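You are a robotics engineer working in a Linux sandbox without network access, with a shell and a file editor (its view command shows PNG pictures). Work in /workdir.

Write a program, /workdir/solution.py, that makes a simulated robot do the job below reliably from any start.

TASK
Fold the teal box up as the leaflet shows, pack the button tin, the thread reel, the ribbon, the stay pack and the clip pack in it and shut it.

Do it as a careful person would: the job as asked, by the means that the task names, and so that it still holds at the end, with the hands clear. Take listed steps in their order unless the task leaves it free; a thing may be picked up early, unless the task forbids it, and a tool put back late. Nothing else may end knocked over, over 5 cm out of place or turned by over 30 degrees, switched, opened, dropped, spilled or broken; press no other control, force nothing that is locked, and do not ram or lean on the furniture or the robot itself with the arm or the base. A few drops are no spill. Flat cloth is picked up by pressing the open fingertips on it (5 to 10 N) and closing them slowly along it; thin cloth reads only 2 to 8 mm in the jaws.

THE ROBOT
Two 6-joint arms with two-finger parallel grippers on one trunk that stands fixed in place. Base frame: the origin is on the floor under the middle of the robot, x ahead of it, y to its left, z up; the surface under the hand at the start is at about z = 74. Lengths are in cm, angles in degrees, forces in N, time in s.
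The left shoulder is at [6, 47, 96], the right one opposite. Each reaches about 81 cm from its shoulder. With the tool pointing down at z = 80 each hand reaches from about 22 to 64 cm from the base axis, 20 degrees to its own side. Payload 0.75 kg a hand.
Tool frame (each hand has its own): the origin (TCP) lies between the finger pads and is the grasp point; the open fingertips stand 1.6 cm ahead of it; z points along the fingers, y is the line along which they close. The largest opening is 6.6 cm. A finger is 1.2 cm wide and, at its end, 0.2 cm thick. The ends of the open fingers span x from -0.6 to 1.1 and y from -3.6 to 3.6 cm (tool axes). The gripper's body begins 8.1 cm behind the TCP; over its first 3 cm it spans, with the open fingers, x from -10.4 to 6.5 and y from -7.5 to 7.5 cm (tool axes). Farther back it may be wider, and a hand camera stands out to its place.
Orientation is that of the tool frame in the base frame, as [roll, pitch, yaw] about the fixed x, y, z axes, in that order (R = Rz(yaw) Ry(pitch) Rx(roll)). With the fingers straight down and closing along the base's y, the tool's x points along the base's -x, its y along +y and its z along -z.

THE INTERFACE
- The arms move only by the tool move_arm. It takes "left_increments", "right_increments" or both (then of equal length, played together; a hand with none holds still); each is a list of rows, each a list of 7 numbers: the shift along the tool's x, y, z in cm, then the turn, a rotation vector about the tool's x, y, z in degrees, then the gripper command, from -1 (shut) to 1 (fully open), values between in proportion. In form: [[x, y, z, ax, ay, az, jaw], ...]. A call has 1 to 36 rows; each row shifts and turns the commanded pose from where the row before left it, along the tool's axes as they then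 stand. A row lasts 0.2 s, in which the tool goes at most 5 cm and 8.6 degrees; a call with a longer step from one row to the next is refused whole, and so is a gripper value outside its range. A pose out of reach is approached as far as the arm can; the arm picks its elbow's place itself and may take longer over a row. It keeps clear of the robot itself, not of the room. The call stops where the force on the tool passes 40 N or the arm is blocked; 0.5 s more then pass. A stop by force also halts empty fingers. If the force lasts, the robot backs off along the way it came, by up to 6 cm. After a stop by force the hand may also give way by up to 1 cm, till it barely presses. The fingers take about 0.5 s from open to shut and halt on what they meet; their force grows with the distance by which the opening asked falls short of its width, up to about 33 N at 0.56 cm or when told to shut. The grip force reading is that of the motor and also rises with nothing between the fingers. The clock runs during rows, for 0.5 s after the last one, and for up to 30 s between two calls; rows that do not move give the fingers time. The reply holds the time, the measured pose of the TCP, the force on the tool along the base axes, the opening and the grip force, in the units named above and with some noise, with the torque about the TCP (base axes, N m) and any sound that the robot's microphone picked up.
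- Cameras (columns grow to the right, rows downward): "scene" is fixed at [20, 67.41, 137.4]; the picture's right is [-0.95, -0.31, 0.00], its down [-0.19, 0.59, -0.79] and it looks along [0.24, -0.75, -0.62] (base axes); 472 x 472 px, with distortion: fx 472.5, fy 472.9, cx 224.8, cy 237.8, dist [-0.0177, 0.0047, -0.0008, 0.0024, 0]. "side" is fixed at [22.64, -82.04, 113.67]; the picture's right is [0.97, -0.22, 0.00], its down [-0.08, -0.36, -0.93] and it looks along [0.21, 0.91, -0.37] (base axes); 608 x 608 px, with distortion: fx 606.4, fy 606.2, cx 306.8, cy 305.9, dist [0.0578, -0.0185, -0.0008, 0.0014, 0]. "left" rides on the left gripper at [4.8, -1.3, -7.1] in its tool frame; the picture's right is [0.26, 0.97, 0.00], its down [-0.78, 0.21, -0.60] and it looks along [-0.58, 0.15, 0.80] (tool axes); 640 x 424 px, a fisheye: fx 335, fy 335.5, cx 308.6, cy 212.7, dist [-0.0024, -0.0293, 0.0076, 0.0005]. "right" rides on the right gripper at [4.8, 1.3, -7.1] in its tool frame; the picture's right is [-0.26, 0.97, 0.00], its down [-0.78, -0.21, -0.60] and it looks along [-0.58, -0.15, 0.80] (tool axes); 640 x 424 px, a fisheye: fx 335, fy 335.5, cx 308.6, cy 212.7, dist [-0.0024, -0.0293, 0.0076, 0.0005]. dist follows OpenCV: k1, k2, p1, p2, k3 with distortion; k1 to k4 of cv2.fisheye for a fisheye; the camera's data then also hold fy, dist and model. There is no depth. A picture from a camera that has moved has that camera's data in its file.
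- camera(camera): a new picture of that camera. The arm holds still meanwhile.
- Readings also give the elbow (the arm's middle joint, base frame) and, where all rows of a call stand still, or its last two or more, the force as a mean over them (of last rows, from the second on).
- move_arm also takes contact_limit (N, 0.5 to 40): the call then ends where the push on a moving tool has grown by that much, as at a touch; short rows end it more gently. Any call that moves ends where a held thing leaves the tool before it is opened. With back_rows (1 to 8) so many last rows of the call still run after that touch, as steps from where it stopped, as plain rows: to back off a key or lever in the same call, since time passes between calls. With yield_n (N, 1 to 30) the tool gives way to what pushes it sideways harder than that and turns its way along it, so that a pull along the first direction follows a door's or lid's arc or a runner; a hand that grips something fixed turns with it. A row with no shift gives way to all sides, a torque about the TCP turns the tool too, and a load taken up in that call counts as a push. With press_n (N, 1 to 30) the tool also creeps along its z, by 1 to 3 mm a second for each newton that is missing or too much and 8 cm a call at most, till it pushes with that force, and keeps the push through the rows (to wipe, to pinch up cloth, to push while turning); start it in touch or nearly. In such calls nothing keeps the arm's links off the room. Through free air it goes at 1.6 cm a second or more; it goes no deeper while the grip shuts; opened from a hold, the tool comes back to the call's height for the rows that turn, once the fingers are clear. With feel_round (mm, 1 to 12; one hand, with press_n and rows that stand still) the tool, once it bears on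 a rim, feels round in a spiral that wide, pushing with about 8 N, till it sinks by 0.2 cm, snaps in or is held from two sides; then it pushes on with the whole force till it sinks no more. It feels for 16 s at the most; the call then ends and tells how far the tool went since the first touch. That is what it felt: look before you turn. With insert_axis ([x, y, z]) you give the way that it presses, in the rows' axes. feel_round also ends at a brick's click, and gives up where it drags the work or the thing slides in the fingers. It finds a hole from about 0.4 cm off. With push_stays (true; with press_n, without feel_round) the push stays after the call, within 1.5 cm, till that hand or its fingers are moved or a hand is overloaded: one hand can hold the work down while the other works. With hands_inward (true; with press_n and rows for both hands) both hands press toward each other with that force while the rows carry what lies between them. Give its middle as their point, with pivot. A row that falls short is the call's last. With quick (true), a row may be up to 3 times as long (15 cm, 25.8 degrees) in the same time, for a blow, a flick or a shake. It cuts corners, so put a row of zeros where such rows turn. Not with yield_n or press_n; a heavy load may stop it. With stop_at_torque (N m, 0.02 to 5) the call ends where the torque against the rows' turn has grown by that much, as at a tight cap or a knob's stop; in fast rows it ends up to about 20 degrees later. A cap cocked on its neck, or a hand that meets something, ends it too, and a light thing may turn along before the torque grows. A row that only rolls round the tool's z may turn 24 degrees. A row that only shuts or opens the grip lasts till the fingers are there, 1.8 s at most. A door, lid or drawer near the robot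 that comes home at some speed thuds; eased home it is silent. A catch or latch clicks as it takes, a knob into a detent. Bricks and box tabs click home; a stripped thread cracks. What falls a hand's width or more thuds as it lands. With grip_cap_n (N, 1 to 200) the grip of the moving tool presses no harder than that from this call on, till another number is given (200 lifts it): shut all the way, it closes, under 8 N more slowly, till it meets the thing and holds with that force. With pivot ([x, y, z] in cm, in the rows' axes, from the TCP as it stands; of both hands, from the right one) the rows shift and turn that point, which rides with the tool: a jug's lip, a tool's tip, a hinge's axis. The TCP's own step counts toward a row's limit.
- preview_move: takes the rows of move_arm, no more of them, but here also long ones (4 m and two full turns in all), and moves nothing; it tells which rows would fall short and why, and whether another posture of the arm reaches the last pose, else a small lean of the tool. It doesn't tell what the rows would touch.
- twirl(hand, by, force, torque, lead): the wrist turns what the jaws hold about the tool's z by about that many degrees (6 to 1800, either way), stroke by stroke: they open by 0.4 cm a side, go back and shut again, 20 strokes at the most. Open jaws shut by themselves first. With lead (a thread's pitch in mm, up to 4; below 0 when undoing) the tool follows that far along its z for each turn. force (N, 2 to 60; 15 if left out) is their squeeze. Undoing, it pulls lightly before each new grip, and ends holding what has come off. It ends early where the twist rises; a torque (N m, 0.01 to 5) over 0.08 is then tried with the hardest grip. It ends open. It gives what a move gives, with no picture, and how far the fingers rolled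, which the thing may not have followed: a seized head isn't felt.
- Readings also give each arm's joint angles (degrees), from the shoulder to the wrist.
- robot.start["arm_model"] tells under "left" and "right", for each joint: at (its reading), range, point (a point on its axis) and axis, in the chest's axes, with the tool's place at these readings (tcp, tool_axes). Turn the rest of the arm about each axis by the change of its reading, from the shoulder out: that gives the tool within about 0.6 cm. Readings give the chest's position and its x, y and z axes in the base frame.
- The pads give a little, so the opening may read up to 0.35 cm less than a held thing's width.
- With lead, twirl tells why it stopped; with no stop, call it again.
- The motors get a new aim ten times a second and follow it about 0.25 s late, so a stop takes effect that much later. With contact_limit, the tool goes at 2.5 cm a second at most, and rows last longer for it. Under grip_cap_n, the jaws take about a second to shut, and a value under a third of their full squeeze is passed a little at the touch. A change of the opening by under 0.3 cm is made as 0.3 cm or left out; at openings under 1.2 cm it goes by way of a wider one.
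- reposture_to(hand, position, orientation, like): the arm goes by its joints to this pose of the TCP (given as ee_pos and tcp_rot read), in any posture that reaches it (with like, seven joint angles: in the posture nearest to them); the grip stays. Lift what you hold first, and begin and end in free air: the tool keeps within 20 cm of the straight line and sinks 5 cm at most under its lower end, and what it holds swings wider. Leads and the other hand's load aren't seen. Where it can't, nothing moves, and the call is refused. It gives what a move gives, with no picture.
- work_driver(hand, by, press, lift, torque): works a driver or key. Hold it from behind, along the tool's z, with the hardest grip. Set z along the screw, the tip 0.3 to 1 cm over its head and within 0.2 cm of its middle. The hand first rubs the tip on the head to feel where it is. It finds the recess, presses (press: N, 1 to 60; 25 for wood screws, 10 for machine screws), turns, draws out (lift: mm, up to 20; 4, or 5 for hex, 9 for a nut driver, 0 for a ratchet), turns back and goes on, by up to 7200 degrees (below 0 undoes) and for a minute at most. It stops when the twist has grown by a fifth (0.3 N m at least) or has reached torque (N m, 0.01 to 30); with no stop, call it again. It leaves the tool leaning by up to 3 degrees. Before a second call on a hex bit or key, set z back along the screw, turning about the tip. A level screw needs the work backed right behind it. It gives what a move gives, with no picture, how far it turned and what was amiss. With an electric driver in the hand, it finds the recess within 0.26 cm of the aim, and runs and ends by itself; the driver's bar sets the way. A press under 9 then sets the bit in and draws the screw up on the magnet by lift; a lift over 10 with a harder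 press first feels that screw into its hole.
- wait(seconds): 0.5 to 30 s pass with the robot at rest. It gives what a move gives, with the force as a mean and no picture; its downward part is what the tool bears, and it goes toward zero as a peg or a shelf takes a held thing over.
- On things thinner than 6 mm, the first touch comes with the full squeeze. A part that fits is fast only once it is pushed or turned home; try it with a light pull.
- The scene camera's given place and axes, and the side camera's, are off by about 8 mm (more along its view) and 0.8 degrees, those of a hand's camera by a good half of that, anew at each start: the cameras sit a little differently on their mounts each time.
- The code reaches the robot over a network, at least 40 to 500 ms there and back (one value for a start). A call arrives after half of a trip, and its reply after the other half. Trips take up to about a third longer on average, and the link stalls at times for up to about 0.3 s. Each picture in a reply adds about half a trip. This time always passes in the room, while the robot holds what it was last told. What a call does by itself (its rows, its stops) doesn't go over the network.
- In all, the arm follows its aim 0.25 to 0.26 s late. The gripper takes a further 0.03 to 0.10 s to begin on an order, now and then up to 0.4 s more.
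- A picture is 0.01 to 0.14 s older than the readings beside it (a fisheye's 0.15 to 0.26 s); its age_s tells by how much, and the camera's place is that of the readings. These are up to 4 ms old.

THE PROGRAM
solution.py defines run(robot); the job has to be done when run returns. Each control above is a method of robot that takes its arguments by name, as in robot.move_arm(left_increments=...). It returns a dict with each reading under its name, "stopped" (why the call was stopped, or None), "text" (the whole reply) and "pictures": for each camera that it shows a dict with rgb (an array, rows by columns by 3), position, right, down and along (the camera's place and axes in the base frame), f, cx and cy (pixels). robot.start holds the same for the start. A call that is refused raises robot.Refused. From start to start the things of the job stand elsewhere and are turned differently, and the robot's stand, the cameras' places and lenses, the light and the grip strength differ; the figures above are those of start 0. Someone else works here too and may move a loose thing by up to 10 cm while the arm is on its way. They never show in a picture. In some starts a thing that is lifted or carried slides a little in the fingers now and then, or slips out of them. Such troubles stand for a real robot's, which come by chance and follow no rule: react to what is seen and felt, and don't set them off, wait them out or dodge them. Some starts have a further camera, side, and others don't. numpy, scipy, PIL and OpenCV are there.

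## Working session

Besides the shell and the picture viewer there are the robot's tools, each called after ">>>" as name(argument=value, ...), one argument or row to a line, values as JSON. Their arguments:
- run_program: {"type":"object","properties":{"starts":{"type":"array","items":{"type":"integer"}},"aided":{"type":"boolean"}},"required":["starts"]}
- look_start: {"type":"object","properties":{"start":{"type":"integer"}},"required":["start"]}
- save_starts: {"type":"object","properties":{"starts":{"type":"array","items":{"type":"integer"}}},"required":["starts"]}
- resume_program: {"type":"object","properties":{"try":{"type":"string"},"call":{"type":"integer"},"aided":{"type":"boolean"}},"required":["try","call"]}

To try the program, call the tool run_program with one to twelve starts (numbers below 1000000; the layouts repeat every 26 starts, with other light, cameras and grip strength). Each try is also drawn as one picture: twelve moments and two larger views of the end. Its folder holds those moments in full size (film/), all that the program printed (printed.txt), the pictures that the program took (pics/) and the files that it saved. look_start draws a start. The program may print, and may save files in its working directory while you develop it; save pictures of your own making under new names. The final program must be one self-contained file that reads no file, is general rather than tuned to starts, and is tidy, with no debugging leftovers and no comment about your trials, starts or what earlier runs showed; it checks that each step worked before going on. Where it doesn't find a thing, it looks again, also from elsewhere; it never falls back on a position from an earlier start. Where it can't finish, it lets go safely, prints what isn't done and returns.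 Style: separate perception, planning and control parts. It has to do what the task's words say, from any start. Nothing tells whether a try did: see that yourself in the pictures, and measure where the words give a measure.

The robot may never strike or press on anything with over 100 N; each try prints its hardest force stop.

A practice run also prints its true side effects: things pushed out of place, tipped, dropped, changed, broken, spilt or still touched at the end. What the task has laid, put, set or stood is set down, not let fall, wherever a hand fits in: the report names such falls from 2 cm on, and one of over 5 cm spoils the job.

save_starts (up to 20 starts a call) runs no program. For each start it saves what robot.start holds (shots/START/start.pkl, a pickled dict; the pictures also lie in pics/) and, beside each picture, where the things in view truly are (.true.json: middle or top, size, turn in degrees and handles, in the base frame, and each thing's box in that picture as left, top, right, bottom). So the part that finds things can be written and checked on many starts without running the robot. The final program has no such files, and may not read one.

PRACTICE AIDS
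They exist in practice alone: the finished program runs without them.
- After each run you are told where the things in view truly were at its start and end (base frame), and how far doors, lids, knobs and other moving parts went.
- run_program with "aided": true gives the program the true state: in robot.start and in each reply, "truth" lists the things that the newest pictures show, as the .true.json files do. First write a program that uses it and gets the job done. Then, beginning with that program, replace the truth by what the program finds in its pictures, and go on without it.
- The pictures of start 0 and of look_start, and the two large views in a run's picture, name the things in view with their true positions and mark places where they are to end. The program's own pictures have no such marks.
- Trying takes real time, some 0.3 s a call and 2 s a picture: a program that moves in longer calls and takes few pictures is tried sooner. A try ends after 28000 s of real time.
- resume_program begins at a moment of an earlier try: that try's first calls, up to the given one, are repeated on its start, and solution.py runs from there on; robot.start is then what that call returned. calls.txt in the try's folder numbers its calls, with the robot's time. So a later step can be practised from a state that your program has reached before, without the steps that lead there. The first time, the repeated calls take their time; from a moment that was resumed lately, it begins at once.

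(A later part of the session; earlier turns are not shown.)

```bash
cd /workdir && cat src/p5_ctl.py src/hook.py
```

```text
# ---------------------------------------------------------------- control

class Arm:
    """One arm, moved in terms of true tool poses; its commands lead the soft joints by what they lag."""
    STIFFNESS = np.array([43, 265, 227, 40, 70, 30.0])      # N m per radian
    WEIGHT = np.array([1, 8.8, 4.4, 0.8, 0.8, 1])           # N m at full stretch
    # For each joint: a constant lag, sag under weight, friction, and friction that grows with load.
    LAG = np.array([[0, 0, 0.1, 0], [-0.2, 1.35, 0.12, 0.7], [0, 0.42, 0.2, 0.2],
                    [0, 0, 0.15, 0.2], [0, 0.2, 0.22, 0.1], [0, 0, 0.22, 0]])
    SPREAD = np.array([[0.08, 0, 0.06, 0], [0.25, 0.25, 0.15, 0.2], [0.2, 0.2, 0.12, 0.12],
                       [0.1, 0.2, 0.1, 0.1], [0.1, 0.15, 0.1, 0.1], [0.1, 0, 0.1, 0]])

    def __init__(self, rig, hand):
        self.rig, self.hand, self.kin = rig, hand, Kinematics(hand)
        self.offsets = np.zeros(6)      # true joint angles less their readings
        self.mount = None               # the camera's pose in the tool frame
        self.lag, self.doubt = self.LAG.copy(), np.array([np.diag(s ** 2) for s in self.SPREAD])
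        self.load = None                # the grasp by which a trim was picked up
        self.rebase()

    def rebase(self):
        """Take the present pose as the commanded one."""
        self.load = self.load if self.load and self.grips(self.load.trim) else None
        self.command, self.goal, self.opening = self.read_pose(), self.joints(), self.width() * (not self.load)
        self.lead, self.bias, self.last, self.unsure = np.zeros(6), np.zeros(6), Step(self.aim()), True

    def reading(self, key):
        return self.rig.reply[f"{self.hand}_{key}"]

    def width(self):
        return self.reading("width")

    def grips(self, trim):
        return abs(self.width() - trim.width) < 0.55

    def read_pose(self):
        return pose(Rotation.from_euler("xyz", self.reading("tcp_rot"), degrees=True).as_matrix(),
                    self.reading("ee_pos"))

    def joints(self):
        """The true joint angles; the finer reading of the tool's pose makes up for their rounding."""
        q, read = np.delete(self.reading("joint angles"), 2), self.read_pose()
        T, axes, points = self.kin.chain(q)
        J = np.c_[np.radians(np.cross(axes, T[:3, 3] - points)) / 0.02, axes / 0.05].T
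        miss = np.r_[(read[:3, 3] - T[:3, 3]) / 0.02, rotvec(read[:3, :3] @ T[:3, :3].T) / 0.05]
        return q + np.linalg.solve(J.T @ J + np.eye(6) / 0.04 ** 2, J.T @ miss) + self.offsets

    def pose(self):
        return self.kin.forward(self.joints())

    def aim(self):
        return self.kin.forward(self.goal)

    def causes(self, q, torque=0):
        """The size of each cause of lag, for each joint."""
        T, axes, points = self.kin.chain(q)
        middles = np.array([(points[1] + points[2]) / 2, (points[2] + points[3]) / 2, points[3] + 8 * T[:3, 2]])
        masses = np.array([[0, 0, 0], [0.8, 0.9, 1], [0, 0.9, 1], [0, 0, 1], [0, 0, 1], [0, 0, 0]])
        weight = dot(dot(np.cross(middles - points[:, None], -UP), axes[:, None]), masses) / [1, 90, 45, 6, 6, 1]
        return np.c_[np.ones(6), weight, -self.lead, -self.lead * np.abs(weight - torque / self.WEIGHT)]

    def rows(self, steps):
        rows = []
        for step, q in [(step, self.kin.inverse(step.T)) for step in steps]:
            self.lead, self.goal, self.last = np.clip(self.lead + (q - self.goal) / 0.15, -1, 1), q, step
            T, axes, points = self.kin.chain(q)
            torque = np.cross(axes, apply(T, step.contact) - points) @ step.force / 100
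            causes = self.causes(q, torque) * np.repeat([1, 0.6 if torque.any() else 1], 2)
            lag = dot(self.lag, causes) + self.bias - np.degrees(torque / self.STIFFNESS)
            change = inv(self.command) @ self.kin.forward(q - self.offsets - lag)
            row = np.r_[change[:3, 3], rotvec(change[:3, :3])]
            row /= max(1, np.linalg.norm(row[:3]) / 4.9, np.linalg.norm(row[3:]) / 8.5)
            self.command = self.command @ pose(rot(row[3:]), row[:3])
            self.opening = self.opening if step.opening is None else step.opening
            rows.append([*row.tolist(), float(min(2 * self.opening / OPEN - 1, 1)) if self.opening > 1.2 else -1.0])
        return rows

    def learn(self):
        """At rest in free air, correct the lag model by what is missing to the goal."""
        causes, miss = self.causes(self.goal), np.clip(self.joints() - self.goal, -1, 1)
        for j in np.flatnonzero(np.abs(self.lead) > 0.99):
            spread = self.doubt[j] @ causes[j]
            gain = spread / (causes[j] @ spread + 0.12 ** 2)
            self.lag[j] += gain * miss[j]
            self.doubt[j] += 0.03 * np.diag(self.SPREAD[j] ** 2) - np.outer(gain, spread)

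    def play(self, steps, **options):
        self.rig.play({self: steps}, **options)

    def move(self, *poses, step=1.5, turn=6.0, **fields):
        self.play(line([self.aim(), *poses], step, turn, **fields))

    def come(self, *poses, step=1.2, opening=None):
        """A straight move that ends in free air."""
        self.move(*poses, step=step, opening=opening)
        self.learn()

    def fly(self, T, opening=None):
        self.rig.fly({self: T}, opening)

    def press(self, T, force):
        """Set the shut fingertips down at the pose and bear on it."""
        self.come(raised(T, 0.7), opening=0)
        self.play(line([self.aim(), T], 0.4) + [Step(T, force=-k * force * UP) for k in (0.5, 1)])

    def lifting(self, by):
        """Steps that take off the force and raise the hand from where it is."""
        T = self.pose()
        return [Step(T), Step(raised(T, 0.5))] + line([raised(T, 0.5), raised(T, by)])

    def push_to(self, T):
        """Reach a pose against a load, adding what the joints fall short."""
        self.move(T, step=0.3, turn=3)
        self.bias += 0.8 * np.clip(self.joints() - self.goal, -2, 2)
        self.play([Step(T)] * 2)

    def sync(self):
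        """In free air, make the commanded pose known again."""
        self.command, self.lead, self.unsure = self.read_pose(), np.zeros(6), False
        self.rig.call("reposture_to", hand=self.hand, position=list(self.reading("ee_pos")),
                      orientation=list(self.reading("tcp_rot")), like=list(self.reading("joint angles")))

    def view(self):
        view = View(self.rig.call("camera", camera=self.hand)["pictures"][self.hand])
        if self.mount is None:
            mount, share = fit_mount(view, inv(self.read_pose()) @ view.T, self.width())
            if share < 0.5:
                raise Setback("the fingers don't show clearly in their camera")
            self.mount = mount
        view.T = self.pose() @ self.mount
        view.mask_fingers(self.pose(), self.width())
        return view


class Rig:
    """Both arms and the cameras."""

    def __init__(self, robot):
        self.robot, self.reply, self.clicks = robot, dict(robot.start), 0
        self.arms = [Arm(self, hand) for hand in HANDS]
        self.fixed = [name for name in robot.start["pictures"] if name not in HANDS]

    def call(self, control, **arguments):
        try:
            reply = getattr(self.robot, control)(**arguments)
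        except self.robot.Refused as why:
            raise Setback(f"a move was refused ({why})")
        self.reply.update(reply)
        self.clicks += sum(row.count("click") for row in reply["text"].splitlines() if row.startswith("heard"))
        return reply

    def play(self, steps, **options):
        """Run the steps of one or both arms; the shorter list waits at its end."""
        count, done = max(map(len, steps.values())), 0
        steps = {arm: own + own[-1:] * (count - len(own)) for arm, own in steps.items()}
        while done < count:
            rows = {arm.hand + "_increments": arm.rows(own[done:done + 36]) for arm, own in steps.items()}
            reply = self.call("move_arm", **rows, **options)
            let_slip = re.search(r"row (\d+).*left the tool", reply["stopped"] or "")
            if let_slip and not any(arm.load for arm in steps):
                # A panel sliding off the fingers is no mishap: go on from the measured poses.
                for arm in self.arms:
                    arm.command, arm.unsure = arm.read_pose(), True
                    steps.setdefault(arm, [arm.last] * count)
                done += max(int(let_slip[1]) - 1, 1)
            elif reply["stopped"] or "out of reach" in reply["text"]:
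                raise Setback(reply["stopped"] or "an arm fell short of its aim")
            else:
                done += 36

    def fly(self, targets, opening=None):
        for arm in targets:
            if arm.unsure:
                arm.sync()
        paths = {arm: swing(arm.kin, arm.aim(), T, opening) for arm, T in targets.items()}
        self.play({arm: steps + steps[-1:] for arm, steps in paths.items()})
        for arm in targets:
            arm.learn()

    def back_off(self):
        """Let go of the box and bring both hands up into free air, trusting no earlier command."""
        for arm in self.arms[::-1]:
            T = arm.pose()
            rise = TABLE + (7.5 if arm.load else 13) - T[2, 3]
            if rise > 0:
                shifts = [(0, 0, -0.7 * (not arm.load))] * 4 + [1.5 * T[2, :3]] * int(rise / 1.5)
                jaws = np.interp(range(len(shifts)), (-1, 3), (min(2 * arm.width() / OPEN - 1, 1), 1))
                rows = [[*map(float, s), 0, 0, 0, -1.0 if arm.load else float(jaw)] for s, jaw in zip(shifts, jaws)]
                self.call("move_arm", **{arm.hand + "_increments": rows})
        for arm in self.arms:
            arm.rebase()

    def fixed_views(self):
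        return [View(self.call("camera", camera=name)["pictures"][name]) for name in self.fixed]


# ======== dev hook
import pickle, time, traceback
np.set_printoptions(precision=2, suppress=True, linewidth=200)
TN = {'left wing': 'left lid wing', 'right wing': 'right lid wing', 'flap': 'lid flap'}
AB = {n: (''.join(w[0] for w in n.split()).upper() if n != 'flap' else 'FL') for n in NAMES}
LOG, STATES, DEV = [], {}, {'calls': 0, 't0': time.time()}
_print, DEVF = print, open('dev.txt', 'w')
def dprint(*a):
    _print(*a, file=DEVF, flush=True)
def print(*a):
    dprint(*a); _print('c%d s%s' % (DEV['calls'], DEV.get('step')), *a)


def _truth(rig):
    t = rig.reply.get('truth') or []
    return {x['name']: x for x in (t['things'] if isinstance(t, dict) else t)}


def _tstate(rig, only=None):
    d = _truth(rig)
    b = d.get('teal box')
    s = '%s %s %s ' % (*b['centre'][:2], b['yaw']) if b else '- '
    return s + ' '.join('%s%.0f' % (AB[n], d['teal box ' + TN.get(n, n)]['now']) for n in NAMES[1:]
                        if 'teal box ' + TN.get(n, n) in d and (only is None or n in only))


_call = Rig.call
def call(self, control, **kw):
    r = _call(self, control, **kw)
    DEV['calls'] += 1
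    LOG.append(('call', DEV['calls'], control, {k: v for k, v in r.items() if k not in ('pictures', 'truth', 'text')}, _tstate(self),
                {a.hand: (a.goal.copy(), a.joints()) for a in getattr(self, 'arms', [])}))
    for l in r['text'].split('\n'):
        if l.startswith('heard'):
            dprint('   ', DEV['calls'], l)
    return r
Rig.call = call

_view = Arm.view
def view(self):
    v = _view(self)
    p = self.rig.reply['pictures'][self.hand]
    v.id = len(LOG)
    LOG.append(('view', self.hand, {**p, 'rgb': cv2.imencode('.png', p['rgb'])[1]}, v.T, self.pose(), self.width(), self.rig.reply.get('truth'), self.joints() - self.offsets))
    return v
Arm.view = view

_track = track
def track(view, box, doubts, reach):
    out = _track(view, box, doubts, reach)
    views = [view]
    b, found, missed = out
    LOG.append(('track', [v.id for v in views], box.T.copy(), dict(box.angles), doubts, reach, b.T.copy(), dict(b.angles)))
    rig = DEV['job'].rig
    only = [n for c in doubts for n in c[0]]
    d = _truth(rig).get('teal box')
    err = '' if d is None else ' err %.2f %.2f %.2f %.1f' % (*(b.T[:2, 3] - d['centre'][:2]), b.T[2, 3] - 74, bearing(b.T[:2, 0]) - d['yaw'])
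    dprint('  c%d t%.0f #%d %d/%d @%.1f %.1f %.0f' % (DEV['calls'], rig.reply['t'], len(LOG) - 1, found, missed, *b.T[:2, 3], bearing(b.T[:2, 0])) + err,
          ' '.join('%s%.0f' % (AB[n], b.angles[n]) for n in only), '|' if only else '', ' '.join(_tstate(rig, only).split()[3:]) if d else '')
    return out

_calibrate = calibrate
def calibrate(sightings, box):
    out = _calibrate(sightings, box)
    dprint('  cal', out[0].T[:2, 3], '%.1f' % bearing(out[0].T[:2, 0]), out[1]['left'], out[1]['right'], [int(c) for c in out[2]])
    return out


_find = TrimSearch.find
def find(self, middle, reach):
    T, score = _find(self, middle, reach)
    name = [n for n in TRIMS if TRIMS[n] is self.trim][0]
    d = _truth(DEV['job'].rig).get(name)
    if score > 0.3:
        dprint('     #%d %s %.2f @%.1f %.1f %.1f' % (self.view.id, name[:6], score, *T[:3, 3]), '' if d is None else 'err %.2f %.2f %.2f tilt %s' % (*(T[:3, 3] + UP * self.trim.height / 2 - d['centre']), d.get('tilt')))
    return T, score
TrimSearch.find = find

_regroup = Job.regroup
def regroup(self):
    DEV['setbacks'] = DEV.get('setbacks', 0) + 1
    if DEV['setbacks'] > MOST:
        raise RuntimeError('too many setbacks')
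    _regroup(self)
Job.regroup = regroup


def _state(job):
    return {'box': (job.box.T, job.box.angles) if job.box else None, 'doubts': job.doubts, 'holder': job.holder and job.holder.hand, 'calls': DEV['calls'], 'clicks': job.rig.clicks,
            'job': {k: v for k, v in vars(job).items() if k in ('packed', 'trims', 'board')},
            'arms': [{k: v for k, v in vars(a).items() if k not in ('rig', 'kin', 'last', 'load')} | {'last': tuple(a.last)} for a in job.rig.arms]}


def run(robot):
    job = DEV['job'] = Job(robot)
    steps = job.steps()
    first = 0
    if RESUME:
        first = RESUME[1]
        st = pickle.load(open('/workdir/runs/%s/states.pkl' % RESUME[0], 'rb'))[first] if not isinstance(RESUME[0], bytes) else pickle.loads(RESUME[0])
        job.box, job.doubts, job.rig.clicks, DEV['calls'] = Box(*st['box']), st['doubts'], st['clicks'], st['calls']
        vars(job).update(st['job'])
        job.holder = {'left': job.left, 'right': job.right}.get(st['holder'])
        for a, d in zip(job.rig.arms, st['arms']):
            vars(a).update({'unsure': False, **d, 'load': None}); a.last = Step(*d['last']) if 'last' in d else Step(a.aim())
    try:
        for i in range(first, min(len(steps), STOP)):
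            if i in SKIP:
                continue
            STATES[i] = pickle.loads(pickle.dumps(_state(job)))
            DEV['step'] = i
            dprint('== %d %s c%d t%.0f' % (i, steps[i][0], DEV['calls'], job.rig.reply['t']))
            job.attempt(*steps[i][1:])
        STATES[i + 1] = pickle.loads(pickle.dumps(_state(job)))
        print('== end t%.0f' % job.rig.reply['t'], _tstate(job.rig))
        EXTRA(job)
        if STOP >= len(steps):
            job.withdraw()
    except Exception:
        dprint(traceback.format_exc()); print(traceback.format_exc()[-250:], _tstate(job.rig))
        try:
            job.rig.back_off(); EXTRA(job)
        except Exception:
            pass
    finally:
        print('real %.0f s' % (time.time() - DEV['t0']))
        pickle.dump(LOG, open('log.pkl', 'wb'))
        pickle.dump(STATES, open('states.pkl', 'wb'))


SKIP = ()
def EXTRA(job):
    pass
```

```bash
cd /workdir && cat src/p6_job.py
```

```text
# ---------------------------------------------------------------- the job

def any_angle(names, low, high):
    return [dict.fromkeys(names, angle) for angle in np.arange(low, high + 1, 4.0)]


def any_front(most_wall, most_bend):
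    return [{"front wall": wall, "wall top": min(0.4 * bend, 85), "inner wall": 0.6 * bend}
            for wall, bend in grid(np.arange(0, most_wall + 1, 4.0), np.arange(0, most_bend + 1, 9.0))]


def any_lid(walls, lids):
    return [{"back wall": wall, "lid": lid}
            for wall, lid in grid(np.arange(walls[0], walls[1] + 1, 6.0), np.arange(lids[0], lids[1] + 1, 2.5))]


def astray(box, place):
    """How far the box is from the place, in multiples of what doesn't matter."""
    gap = inv(place) @ box.T
    return max(np.linalg.norm(gap[:2, 3]) / 1.5, abs(bearing(gap[:2, 0])) / 4)


class Job:
    """The steps of the job; each looks first, does what is still missing and looks again."""

    def __init__(self, robot):
        self.rig = Rig(robot)
        self.left, self.right = self.rig.arms
        self.rest = {self.left: pose(tool(-50, 25), (28, 30, 96)), self.right: pose(tool(50, 25), (30, -20, 96))}
        self.box = None
        self.doubts = []        # sets of angles that the creases of the present step may have
        self.place = None       # where the present step needs the box
        self.holder = None
        self.trims = {}         # where each trim was seen last

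    def steps(self):
        return ([("find the flat box", None, self.survey)]
                + [(f"fold up the {side} side", SIDE_PLACE, self.fold_panel, side + " side") for side in SIDES]
                + [(f"fold in the {ear} ear", place, self.fold_ear, ear + " ear")
                   for ear, place in (("right back", SIDE_PLACE), ("left back", SIDE_PLACE),
                                      ("left front", EAR_PLACE), ("right front", FRONT_PLACE))]
                + [("raise the front wall", FRONT_PLACE, self.raise_front),
                   ("roll in the inner wall and lock it", None, self.roll_front)]
                + [(f"fold in the lid's {name}", LID_PLACE, self.fold_panel, name)
                   for name in ("flap", "right wing", "left wing")]
                + [("raise the back wall", LID_PLACE, self.raise_back)]
                + [(f"pack the {name}", LID_PLACE, self.pack, name) for name in TRIMS]
                + [("shut the lid", None, self.shut)])

    def attempt(self, place, step, *arguments):
        self.doubts = []
        for attempt in range(5):
            try:
                if attempt:
                    self.regroup()
                self.place = None
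                if place is not None and astray(self.box, place) > 1.6:
                    (self.drag if self.box.angles["inner wall"] > 80 else self.slide)(place)
                self.place = place
                return step(*arguments)
            except Setback as why:
                print(f"Setback: {why}")
        raise Unfinished("five attempts came to nothing")

    # Seeing the box

    def survey(self):
        """Find the flat box, and from it how each arm's readings are off."""
        box = Box(planar(44, 2, TABLE, 0))
        search_widely(self.rig.fixed_views() + [arm.view() for arm in self.rig.arms], box, 18, 48)
        sightings = []
        for arm in self.rig.arms:
            s = HANDS[arm.hand]
            for azimuth, tilt, roll, x, y, z in ((50, 25, 0, -9, 5, 16), (25, 30, -60, -10, 2, 13),
                                                 (85, 35, 60, -2, 7, 12)):
                arm.fly(pose(tool(-s * azimuth, tilt, -s * roll), box.T[:3, 3] + (x, s * y, z)), OPEN)
                sightings.append((arm, arm.joints() - arm.offsets, arm.view()))
            arm.fly(self.rest[arm])
        box, offsets, counts = calibrate(sightings, box)
        if min(counts) < 40:
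            raise Setback("the pictures of the flat box don't agree")
        self.box = box
        for arm in self.rig.arms:
            arm.goal, arm.offsets = arm.goal + offsets[arm.hand] - arm.offsets, offsets[arm.hand]

    def recognise(self, views, box):
        """Take over the first estimate of the box that fits one of the views well."""
        for reach in (2, 5):
            for view in views:
                seen, found, missed = track(view, box, self.doubts, reach)
                if found > max(35, 2.3 * missed):
                    self.box = seen
                    return True
        return False

    def look(self, *arms):
        if not any(self.recognise([arm.view()], self.box) for arm in arms):
            raise Setback("the box doesn't look as expected")
        if self.place is not None and astray(self.box, self.place) > 3:
            raise Setback("the box has left its place")

    def look_from(self, arm, lookout):
        """Look from the pose that the lookout gives for the box, and again if the box was elsewhere."""
        for _ in range(3):
            T = lookout(self.box)
            arm.fly(T, OPEN)
            self.look(arm)
            if np.linalg.norm(lookout(self.box)[:3, 3] - T[:3, 3]) < 3:
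                return
        raise Setback("the box keeps moving")

    def withdraw(self):
        """Let go of the box, put back what is in the hand and stand back."""
        self.holder = None
        self.rig.back_off()
        if self.right.load:
            self.right.sync()
            self.set_down(self.right.load)
        self.rig.fly(self.rest, OPEN)

    def regroup(self):
        """Stand back and search the table for the box."""
        self.withdraw()
        if self.box:
            views, box = [arm.view() for arm in self.rig.arms], Box(self.box.T, self.box.angles)
            if not self.recognise(views, box):
                search_widely(views + self.rig.fixed_views(), box, 13.5, 38.4)
                if not self.recognise(views, box):
                    raise Setback("the box isn't to be seen")

    # Moving and holding the box

    def drag(self, place):
        """Take the box to the place by its locked front wall."""
        arm, goal = self.right, Front(Box(place)).astride(3, -10)
        self.stand_by(self.left)
        self.let_go()
        front = self.see_front()
        arm.come(front.astride(8, -10), front.astride(3, -10), opening=3.5)
        arm.play([Step(arm.aim(), 0)] * 6, grip_cap_n=14)
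        arm.play(line([arm.aim(), goal], 0.6, 1.5) + [Step(goal)] * 2 + [Step(goal, 3)] * 3 + line([goal, raised(goal, 6)]))
        self.box = Box(place, self.box.angles)

    def slide(self, place):
        """Slide the box to the place under the fingertips of both hands."""
        self.let_go()
        holds = {self.left: ((0, 20, 2 * CARD), tool(-75, 25)), self.right: ((0, -10, 2 * CARD), tool(60, 30))}

        def above(z):
            return {arm: tip_at(R, apply(self.box.T, point) + z * UP, 2) for arm, (point, R) in holds.items()}

        for slides in range(4):
            self.rig.fly(above(12), OPEN)
            self.look(*holds)
            if astray(self.box, place) < 1 + 0.3 * slides:
                return
            self.rig.play({arm: line([arm.aim(), above(9)[arm], T], 1.5, opening=0) for arm, T in above(0.8).items()})
            for arm in holds:
                arm.learn()
            self.rig.play({arm: [Step(above(0.4)[arm])] + sliding(self.box, place, *holds[arm]) for arm in holds})
            self.box = Box(place, self.box.angles)
            self.rig.play({arm: arm.lifting(7) for arm in holds})
        raise Setback("the box doesn't follow the hands")

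    def hold(self, arm, point, azimuth, tilt, force):
        """Keep the box from sliding by pressing on a point of it."""
        if self.holder is not arm:
            self.let_go()
            T = pressing(self.box, point, azimuth, tilt)
            arm.fly(raised(T, 7), 0)
            arm.press(T, force)
            self.holder = arm

    def let_go(self):
        if self.holder:
            self.holder.play(self.holder.lifting(8))
            self.holder = None

    def stand_by(self, arm):
        if self.holder is arm:
            self.let_go()
        if np.linalg.norm(arm.aim() - self.rest[arm]) > 1:
            arm.fly(self.rest[arm])

    # Folding

    def fold_panel(self, name):
        """Bend an edge panel stroke by stroke till it keeps the wanted angle."""
        arm, other = (self.right, self.left) if name == "inner wall" else (self.left, self.right)
        fold, ears = FOLDS[name], carried(name)[1:]
        top, best, fruitless = fold.top, -np.inf, 0
        self.doubts = [any_angle([name], 0, 104)] + [any_angle(ears, -32, 0)] * bool(ears)
        self.stand_by(other)
        for _ in range(12):
            self.look_from(arm, lambda box: Section(box, *fold[:3]).grip(6, 11, 0))
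            angle = self.box.angles[name]
            if angle >= fold.rest:
                return
            best, fruitless = max(angle, best), (fruitless + 1) * (angle < best + 2)
            standing = angle > 0.43 * fold.top
            pinch = Pinch(self.box, fold, angle, 4.5 if standing else 3.2)
            arm.come(pinch.above(7), pinch.above(0.9), step=1.5)
            if standing:
                over, back = pinch.bending(top)
                arm.play(pinch.pinning() + over, grip_cap_n=200)
                self.rig.call("wait", seconds=2.5)
                arm.play(back)
                top = min(top + 5, fold.top + 15)
            else:
                arm.play(pinch.pinning())
                arm.play(pinch.closing(), grip_cap_n=pinch.squeeze() * (1, 1.2, 0.8)[fruitless % 3])
                arm.play(pinch.rising(min(top, 146), arm.width()))
        raise Setback(f"the {name} doesn't stay up")

    def fold_ear(self, name):
        """Twist an ear well past square, so that it keeps a right angle."""
        self.doubts = [any_angle([name], -32, 104)]
        if "back" in name:
            arm = self.left
            self.hold(self.right, (0, -15, 2 * CARD), 55, 40, 14)
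        else:
            arm = self.right
            self.hold(self.left, (0, 17, 2 * CARD), -50, 30, 14)
        for top in (157, 163, 168, None):
            self.look_from(arm, lambda box: Twist(box, name, arm.kin, 160).lookout())
            if self.box.angles[name] >= 79:
                return
            if top:
                twist = Twist(self.box, name, arm.kin, top)
                arm.fly(twist.above(8), 4)
                arm.come(twist.above(2.5))
                arm.play(twist.closing(), grip_cap_n=200)
                arm.play(twist.bending())
                self.box.angles[name] = 84
        raise Setback(f"the {name} doesn't stay in")

    def see_front(self):
        self.look_from(self.right, lambda box: Front(box).grip(-3, 15, -10))
        return Front(self.box)

    def raise_front(self):
        for _ in range(4):
            if self.box.angles["front wall"] < 10 and Front(self.box).bend < 9:
                self.fold_panel("inner wall")
            self.doubts = [any_front(72, 72)]
            self.stand_by(self.left)
            front = self.see_front()
            if front.wall >= 25:
                return
            self.right.fly(front.before_raising(6))
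            self.hold(self.left, (0, 0.5, 2 * CARD), -90, 42, 20)
            self.right.come(front.before_raising(0.8))
            self.right.play(front.raising())
            self.box.angles["front wall"], self.place = 45, None
        raise Setback("the front wall doesn't stay up")

    def roll_front(self):
        arm = self.right
        if self.box.angles["front wall"] < 25:
            self.raise_front()
        self.hold(self.left, (0, 15, 2 * CARD), -70, 30, 20)
        front = self.see_front()
        self.doubts = [any_front(92, 180)]
        if front.bend < 125:
            arm.fly(front.before_rolling(4))
            arm.come(front.before_rolling(0))
            arm.play(front.rolling(), grip_cap_n=200)
            arm.play(front.sinking())
            height = apply(inv(self.box.T) @ arm.pose(), (0, 0, TIP))[2]
            if height > 2.5:
                raise Setback("the inner wall doesn't go over")
            arm.play(front.clamping(height))
        else:
            arm.come(front.astride(8), front.astride(1.6), opening=5)
            arm.play([Step(front.astride(1.6), 0)] * 4, grip_cap_n=200)
        if not 0.5 < arm.width() < 1.4:
            raise Setback("the inner wall doesn't lie against the front wall")
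        clicks = self.rig.clicks
        arm.play(front.seating())
        top = self.box.T @ tip_at(tool(90, 10), (0, -7.15, 4.9))
        arm.fly(raised(top, 3), 0)
        arm.press(top, 12)
        for force in (17, 22):
            if self.rig.clicks < clicks + 2:
                arm.play([Step(top, force=-force * UP)] * 2)
        arm.play(arm.lifting(6))
        if self.rig.clicks == clicks:
            raise Setback("the tabs didn't click")
        self.doubts = []
        self.box.angles.update({"front wall": 89.5, "wall top": 83, "inner wall": 96.5})
        for side in SIDES:
            self.box.angles.update({side + " side": 88.5, side + " front ear": 89.5})
        self.see_front()

    def hold_front(self):
        self.doubts = []
        self.let_go()
        self.see_front()
        self.hold(self.right, (0, -7.35, 4.78), 95, 55, 16)

    def stand_back_wall(self):
        """Push from behind till the back wall stands square and the lid upright."""
        back = Back(self.box)
        self.left.fly(raised(back.behind(), 12), OPEN)
        self.left.come(back.behind(), step=2)
        self.left.move(back.straddle(68, 2))
        self.left.move(back.straddle(68), step=0.7)
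        return back

    def raise_back(self):
        arm = self.left
        self.stand_by(arm)
        self.hold_front()
        self.doubts = [any_lid((0, 72), (0, 35))]
        for _ in range(4):
            self.look_from(arm, lambda box: Back(box).lookout())
            back = Back(self.box)
            if back.wall >= 35:
                return self.let_go()
            if back.wall + back.lid < 27:
                self.box.angles.update({"back wall": 22, "lid": 15})
                arm.fly(back.on_flap(back.wall + back.lid, 7), 3.5)
                arm.come(back.on_flap(back.wall + back.lid))
                arm.play([Step(arm.aim(), 0)] * 3, grip_cap_n=200)
                arm.play(back.lifting(82))
            else:
                self.stand_back_wall()
                self.box.angles.update({"back wall": 50, "lid": 15})
                arm.play([Step(arm.aim())] * 12 + line([arm.aim(), back.straddle(68, 16)]))
        raise Setback("the back wall doesn't stay up")

    # Packing

    def spot(self, middle, reach):
        found = find_trims(self.right.view(), middle, reach)
        self.trims.update(found)
        return found

    def search_for(self, name):
        """Look over the table from one pose after another, noting every trim that shows."""
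        for azimuth, x, y in ((20, 39, -32), (60, 41, -18), (-20, 38, -42), (10, 30, -24), (30, 48, -34)):
            self.right.fly(pose(tool(azimuth, 5), (x, y, TABLE + 19)), OPEN)
            if name in self.spot((*heading(azimuth) * 6 + (x, y), TABLE + 0.5), 19):
                return
        raise Setback(f"the {name} isn't to be seen")

    def pick_up(self, name):
        arm, trim = self.right, TRIMS[name]
        for _ in range(4):
            if name not in self.trims:
                self.search_for(name)
            others = [point for n, T in self.trims.items() if n != name for point in apply(T, TRIMS[n].rim()[0])]
            aimed = best_grasp(trim, self.trims.pop(name), self.box, arm.kin, others)
            arm.fly(aimed.pose(8), OPEN)
            arm.come(aimed.pose(6))
            if name in self.spot(aimed.foot, 9):
                grasp = aimed.moved_to(self.trims[name])
                if np.linalg.norm(grasp.foot - aimed.foot) < 1.5 and abs(grasp.azimuth - aimed.azimuth) < 12:
                    break
        else:
            raise Setback(f"the {name} isn't where it seemed to be")
        arm.come(grasp.pose(5), grasp.pose(), step=0.8, opening=min(trim.width + 2, OPEN))
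        arm.play([Step(grasp.pose(), 0)] * 8, grip_cap_n=7)
        del self.trims[name]
        if not arm.grips(trim):
            raise Setback(f"the {name} isn't between the fingers")
        arm.load = grasp
        arm.move(grasp.aloft(), step=1)

    def set_down(self, grasp):
        arm = self.right
        arm.come(grasp.aloft())
        arm.move(raised(grasp.pose(), 1), step=1)
        arm.move(grasp.pose(), step=0.3)
        arm.load = None
        arm.play(grasp.releasing(arm.width()))

    def look_inside(self):
        """The names of the trims that lie on the box's floor."""
        self.look_from(self.right, lambda box: box.T @ tip_at(tool(90, 8), (0, -4.5, 15)))
        return [name for name, T in self.spot(apply(self.box.T, (0, 0, 2 * CARD)), 9).items()
                if (np.abs(apply(inv(self.box.T) @ T, TRIMS[name].rim()[0])) < (8.9, 6.6, 4.2)).all()]

    def pack(self, name):
        self.stand_by(self.left)
        if name in self.look_inside():
            return
        self.pick_up(name)
        self.right.come(self.right.load.before(self.box), step=2)
        self.set_down(self.right.load.in_slot(self.box))
        if name not in self.look_inside():
            raise Setback(f"the {name} doesn't lie in the box")

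    # Shutting

    def shut(self):
        left, right = self.left, self.right
        self.hold_front()
        self.doubts = [any_lid((30, 90), (0, 95))]
        self.look_from(left, lambda box: Back(box).lookout())
        back = self.stand_back_wall()
        left.push_to(back.straddle(38, 0.3, 2.8))
        left.bias[0] = 0
        left.play([Step(left.aim())] * 2)
        T = right.pose()
        right.play([Step(T)] + [Step(raised(T, 0.6))] * 3 + line([raised(T, 0.6), shifted(T, back.vector(-7, 2))]))
        self.holder = None
        self.box.angles.update({"back wall": 90, "lid": 62})
        self.doubts, doubts = [any_lid((90, 90), (45, 75))], self.doubts
        self.see_front()
        self.doubts, lid = doubts, Back(self.box)
        self.box.angles.update({"back wall": 50, "lid": 39})
        start = (70, 3.4, 2.2, 0)
        right.come(raised(lid.tuck(*start).T, 6), raised(lid.tuck(*start).T, 3))
        right.move(lid.tuck(*start).T, step=0.4, opening=lid.tuck(*start).opening)
        for keys in ([start, (70, 1.3, 2.3, 0), (71, 0, 2.3, 2.5), (72, -1, 2.3, 3.5)],
                     [(72, -1, 2.3, 3.5), (78, -0.9, 2.3, 3.5)],
                     [(78, -0.9, 2.3, 3.5), (81, -0.3, 1.5, 3), (83, 0.9, 0.9, 0)],
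                     [(83, 0.9, 0.9, 0), (83, 3.5, 0.9, 0), (90.5, 3.5, 0.9, 0)]):
            steps = lid.tucking(keys)
            brace = [Step(left.aim(), force=-np.array(s.force), contact=(0, -OPEN / 2, TIP)) for s in steps]
            self.rig.play({right: steps, left: brace}, grip_cap_n=200)
        left.bias *= 0
        left.move(shifted(left.pose(), back.vector(3, 4)))
        right.play(right.lifting(6))
        self.stand_by(left)
        self.box.angles.update({"back wall": 88, "lid": 92, "flap": 88})
        self.see_front()
        if self.box.angles["back wall"] + self.box.angles["lid"] < 174:
            raise Setback("the lid doesn't stay shut")


def run(robot):
    job = Job(robot)
    steps = job.steps()
    for done, (_, *step) in enumerate(steps):
        try:
            job.attempt(*step)
        except Unfinished as why:
            print(f"Not done ({why}):", "; ".join(what for what, *_ in steps[done:]))
            break
    for _ in range(3):
        try:
            return job.withdraw()
        except Setback as why:
            print(f"Setback: {why}")
```

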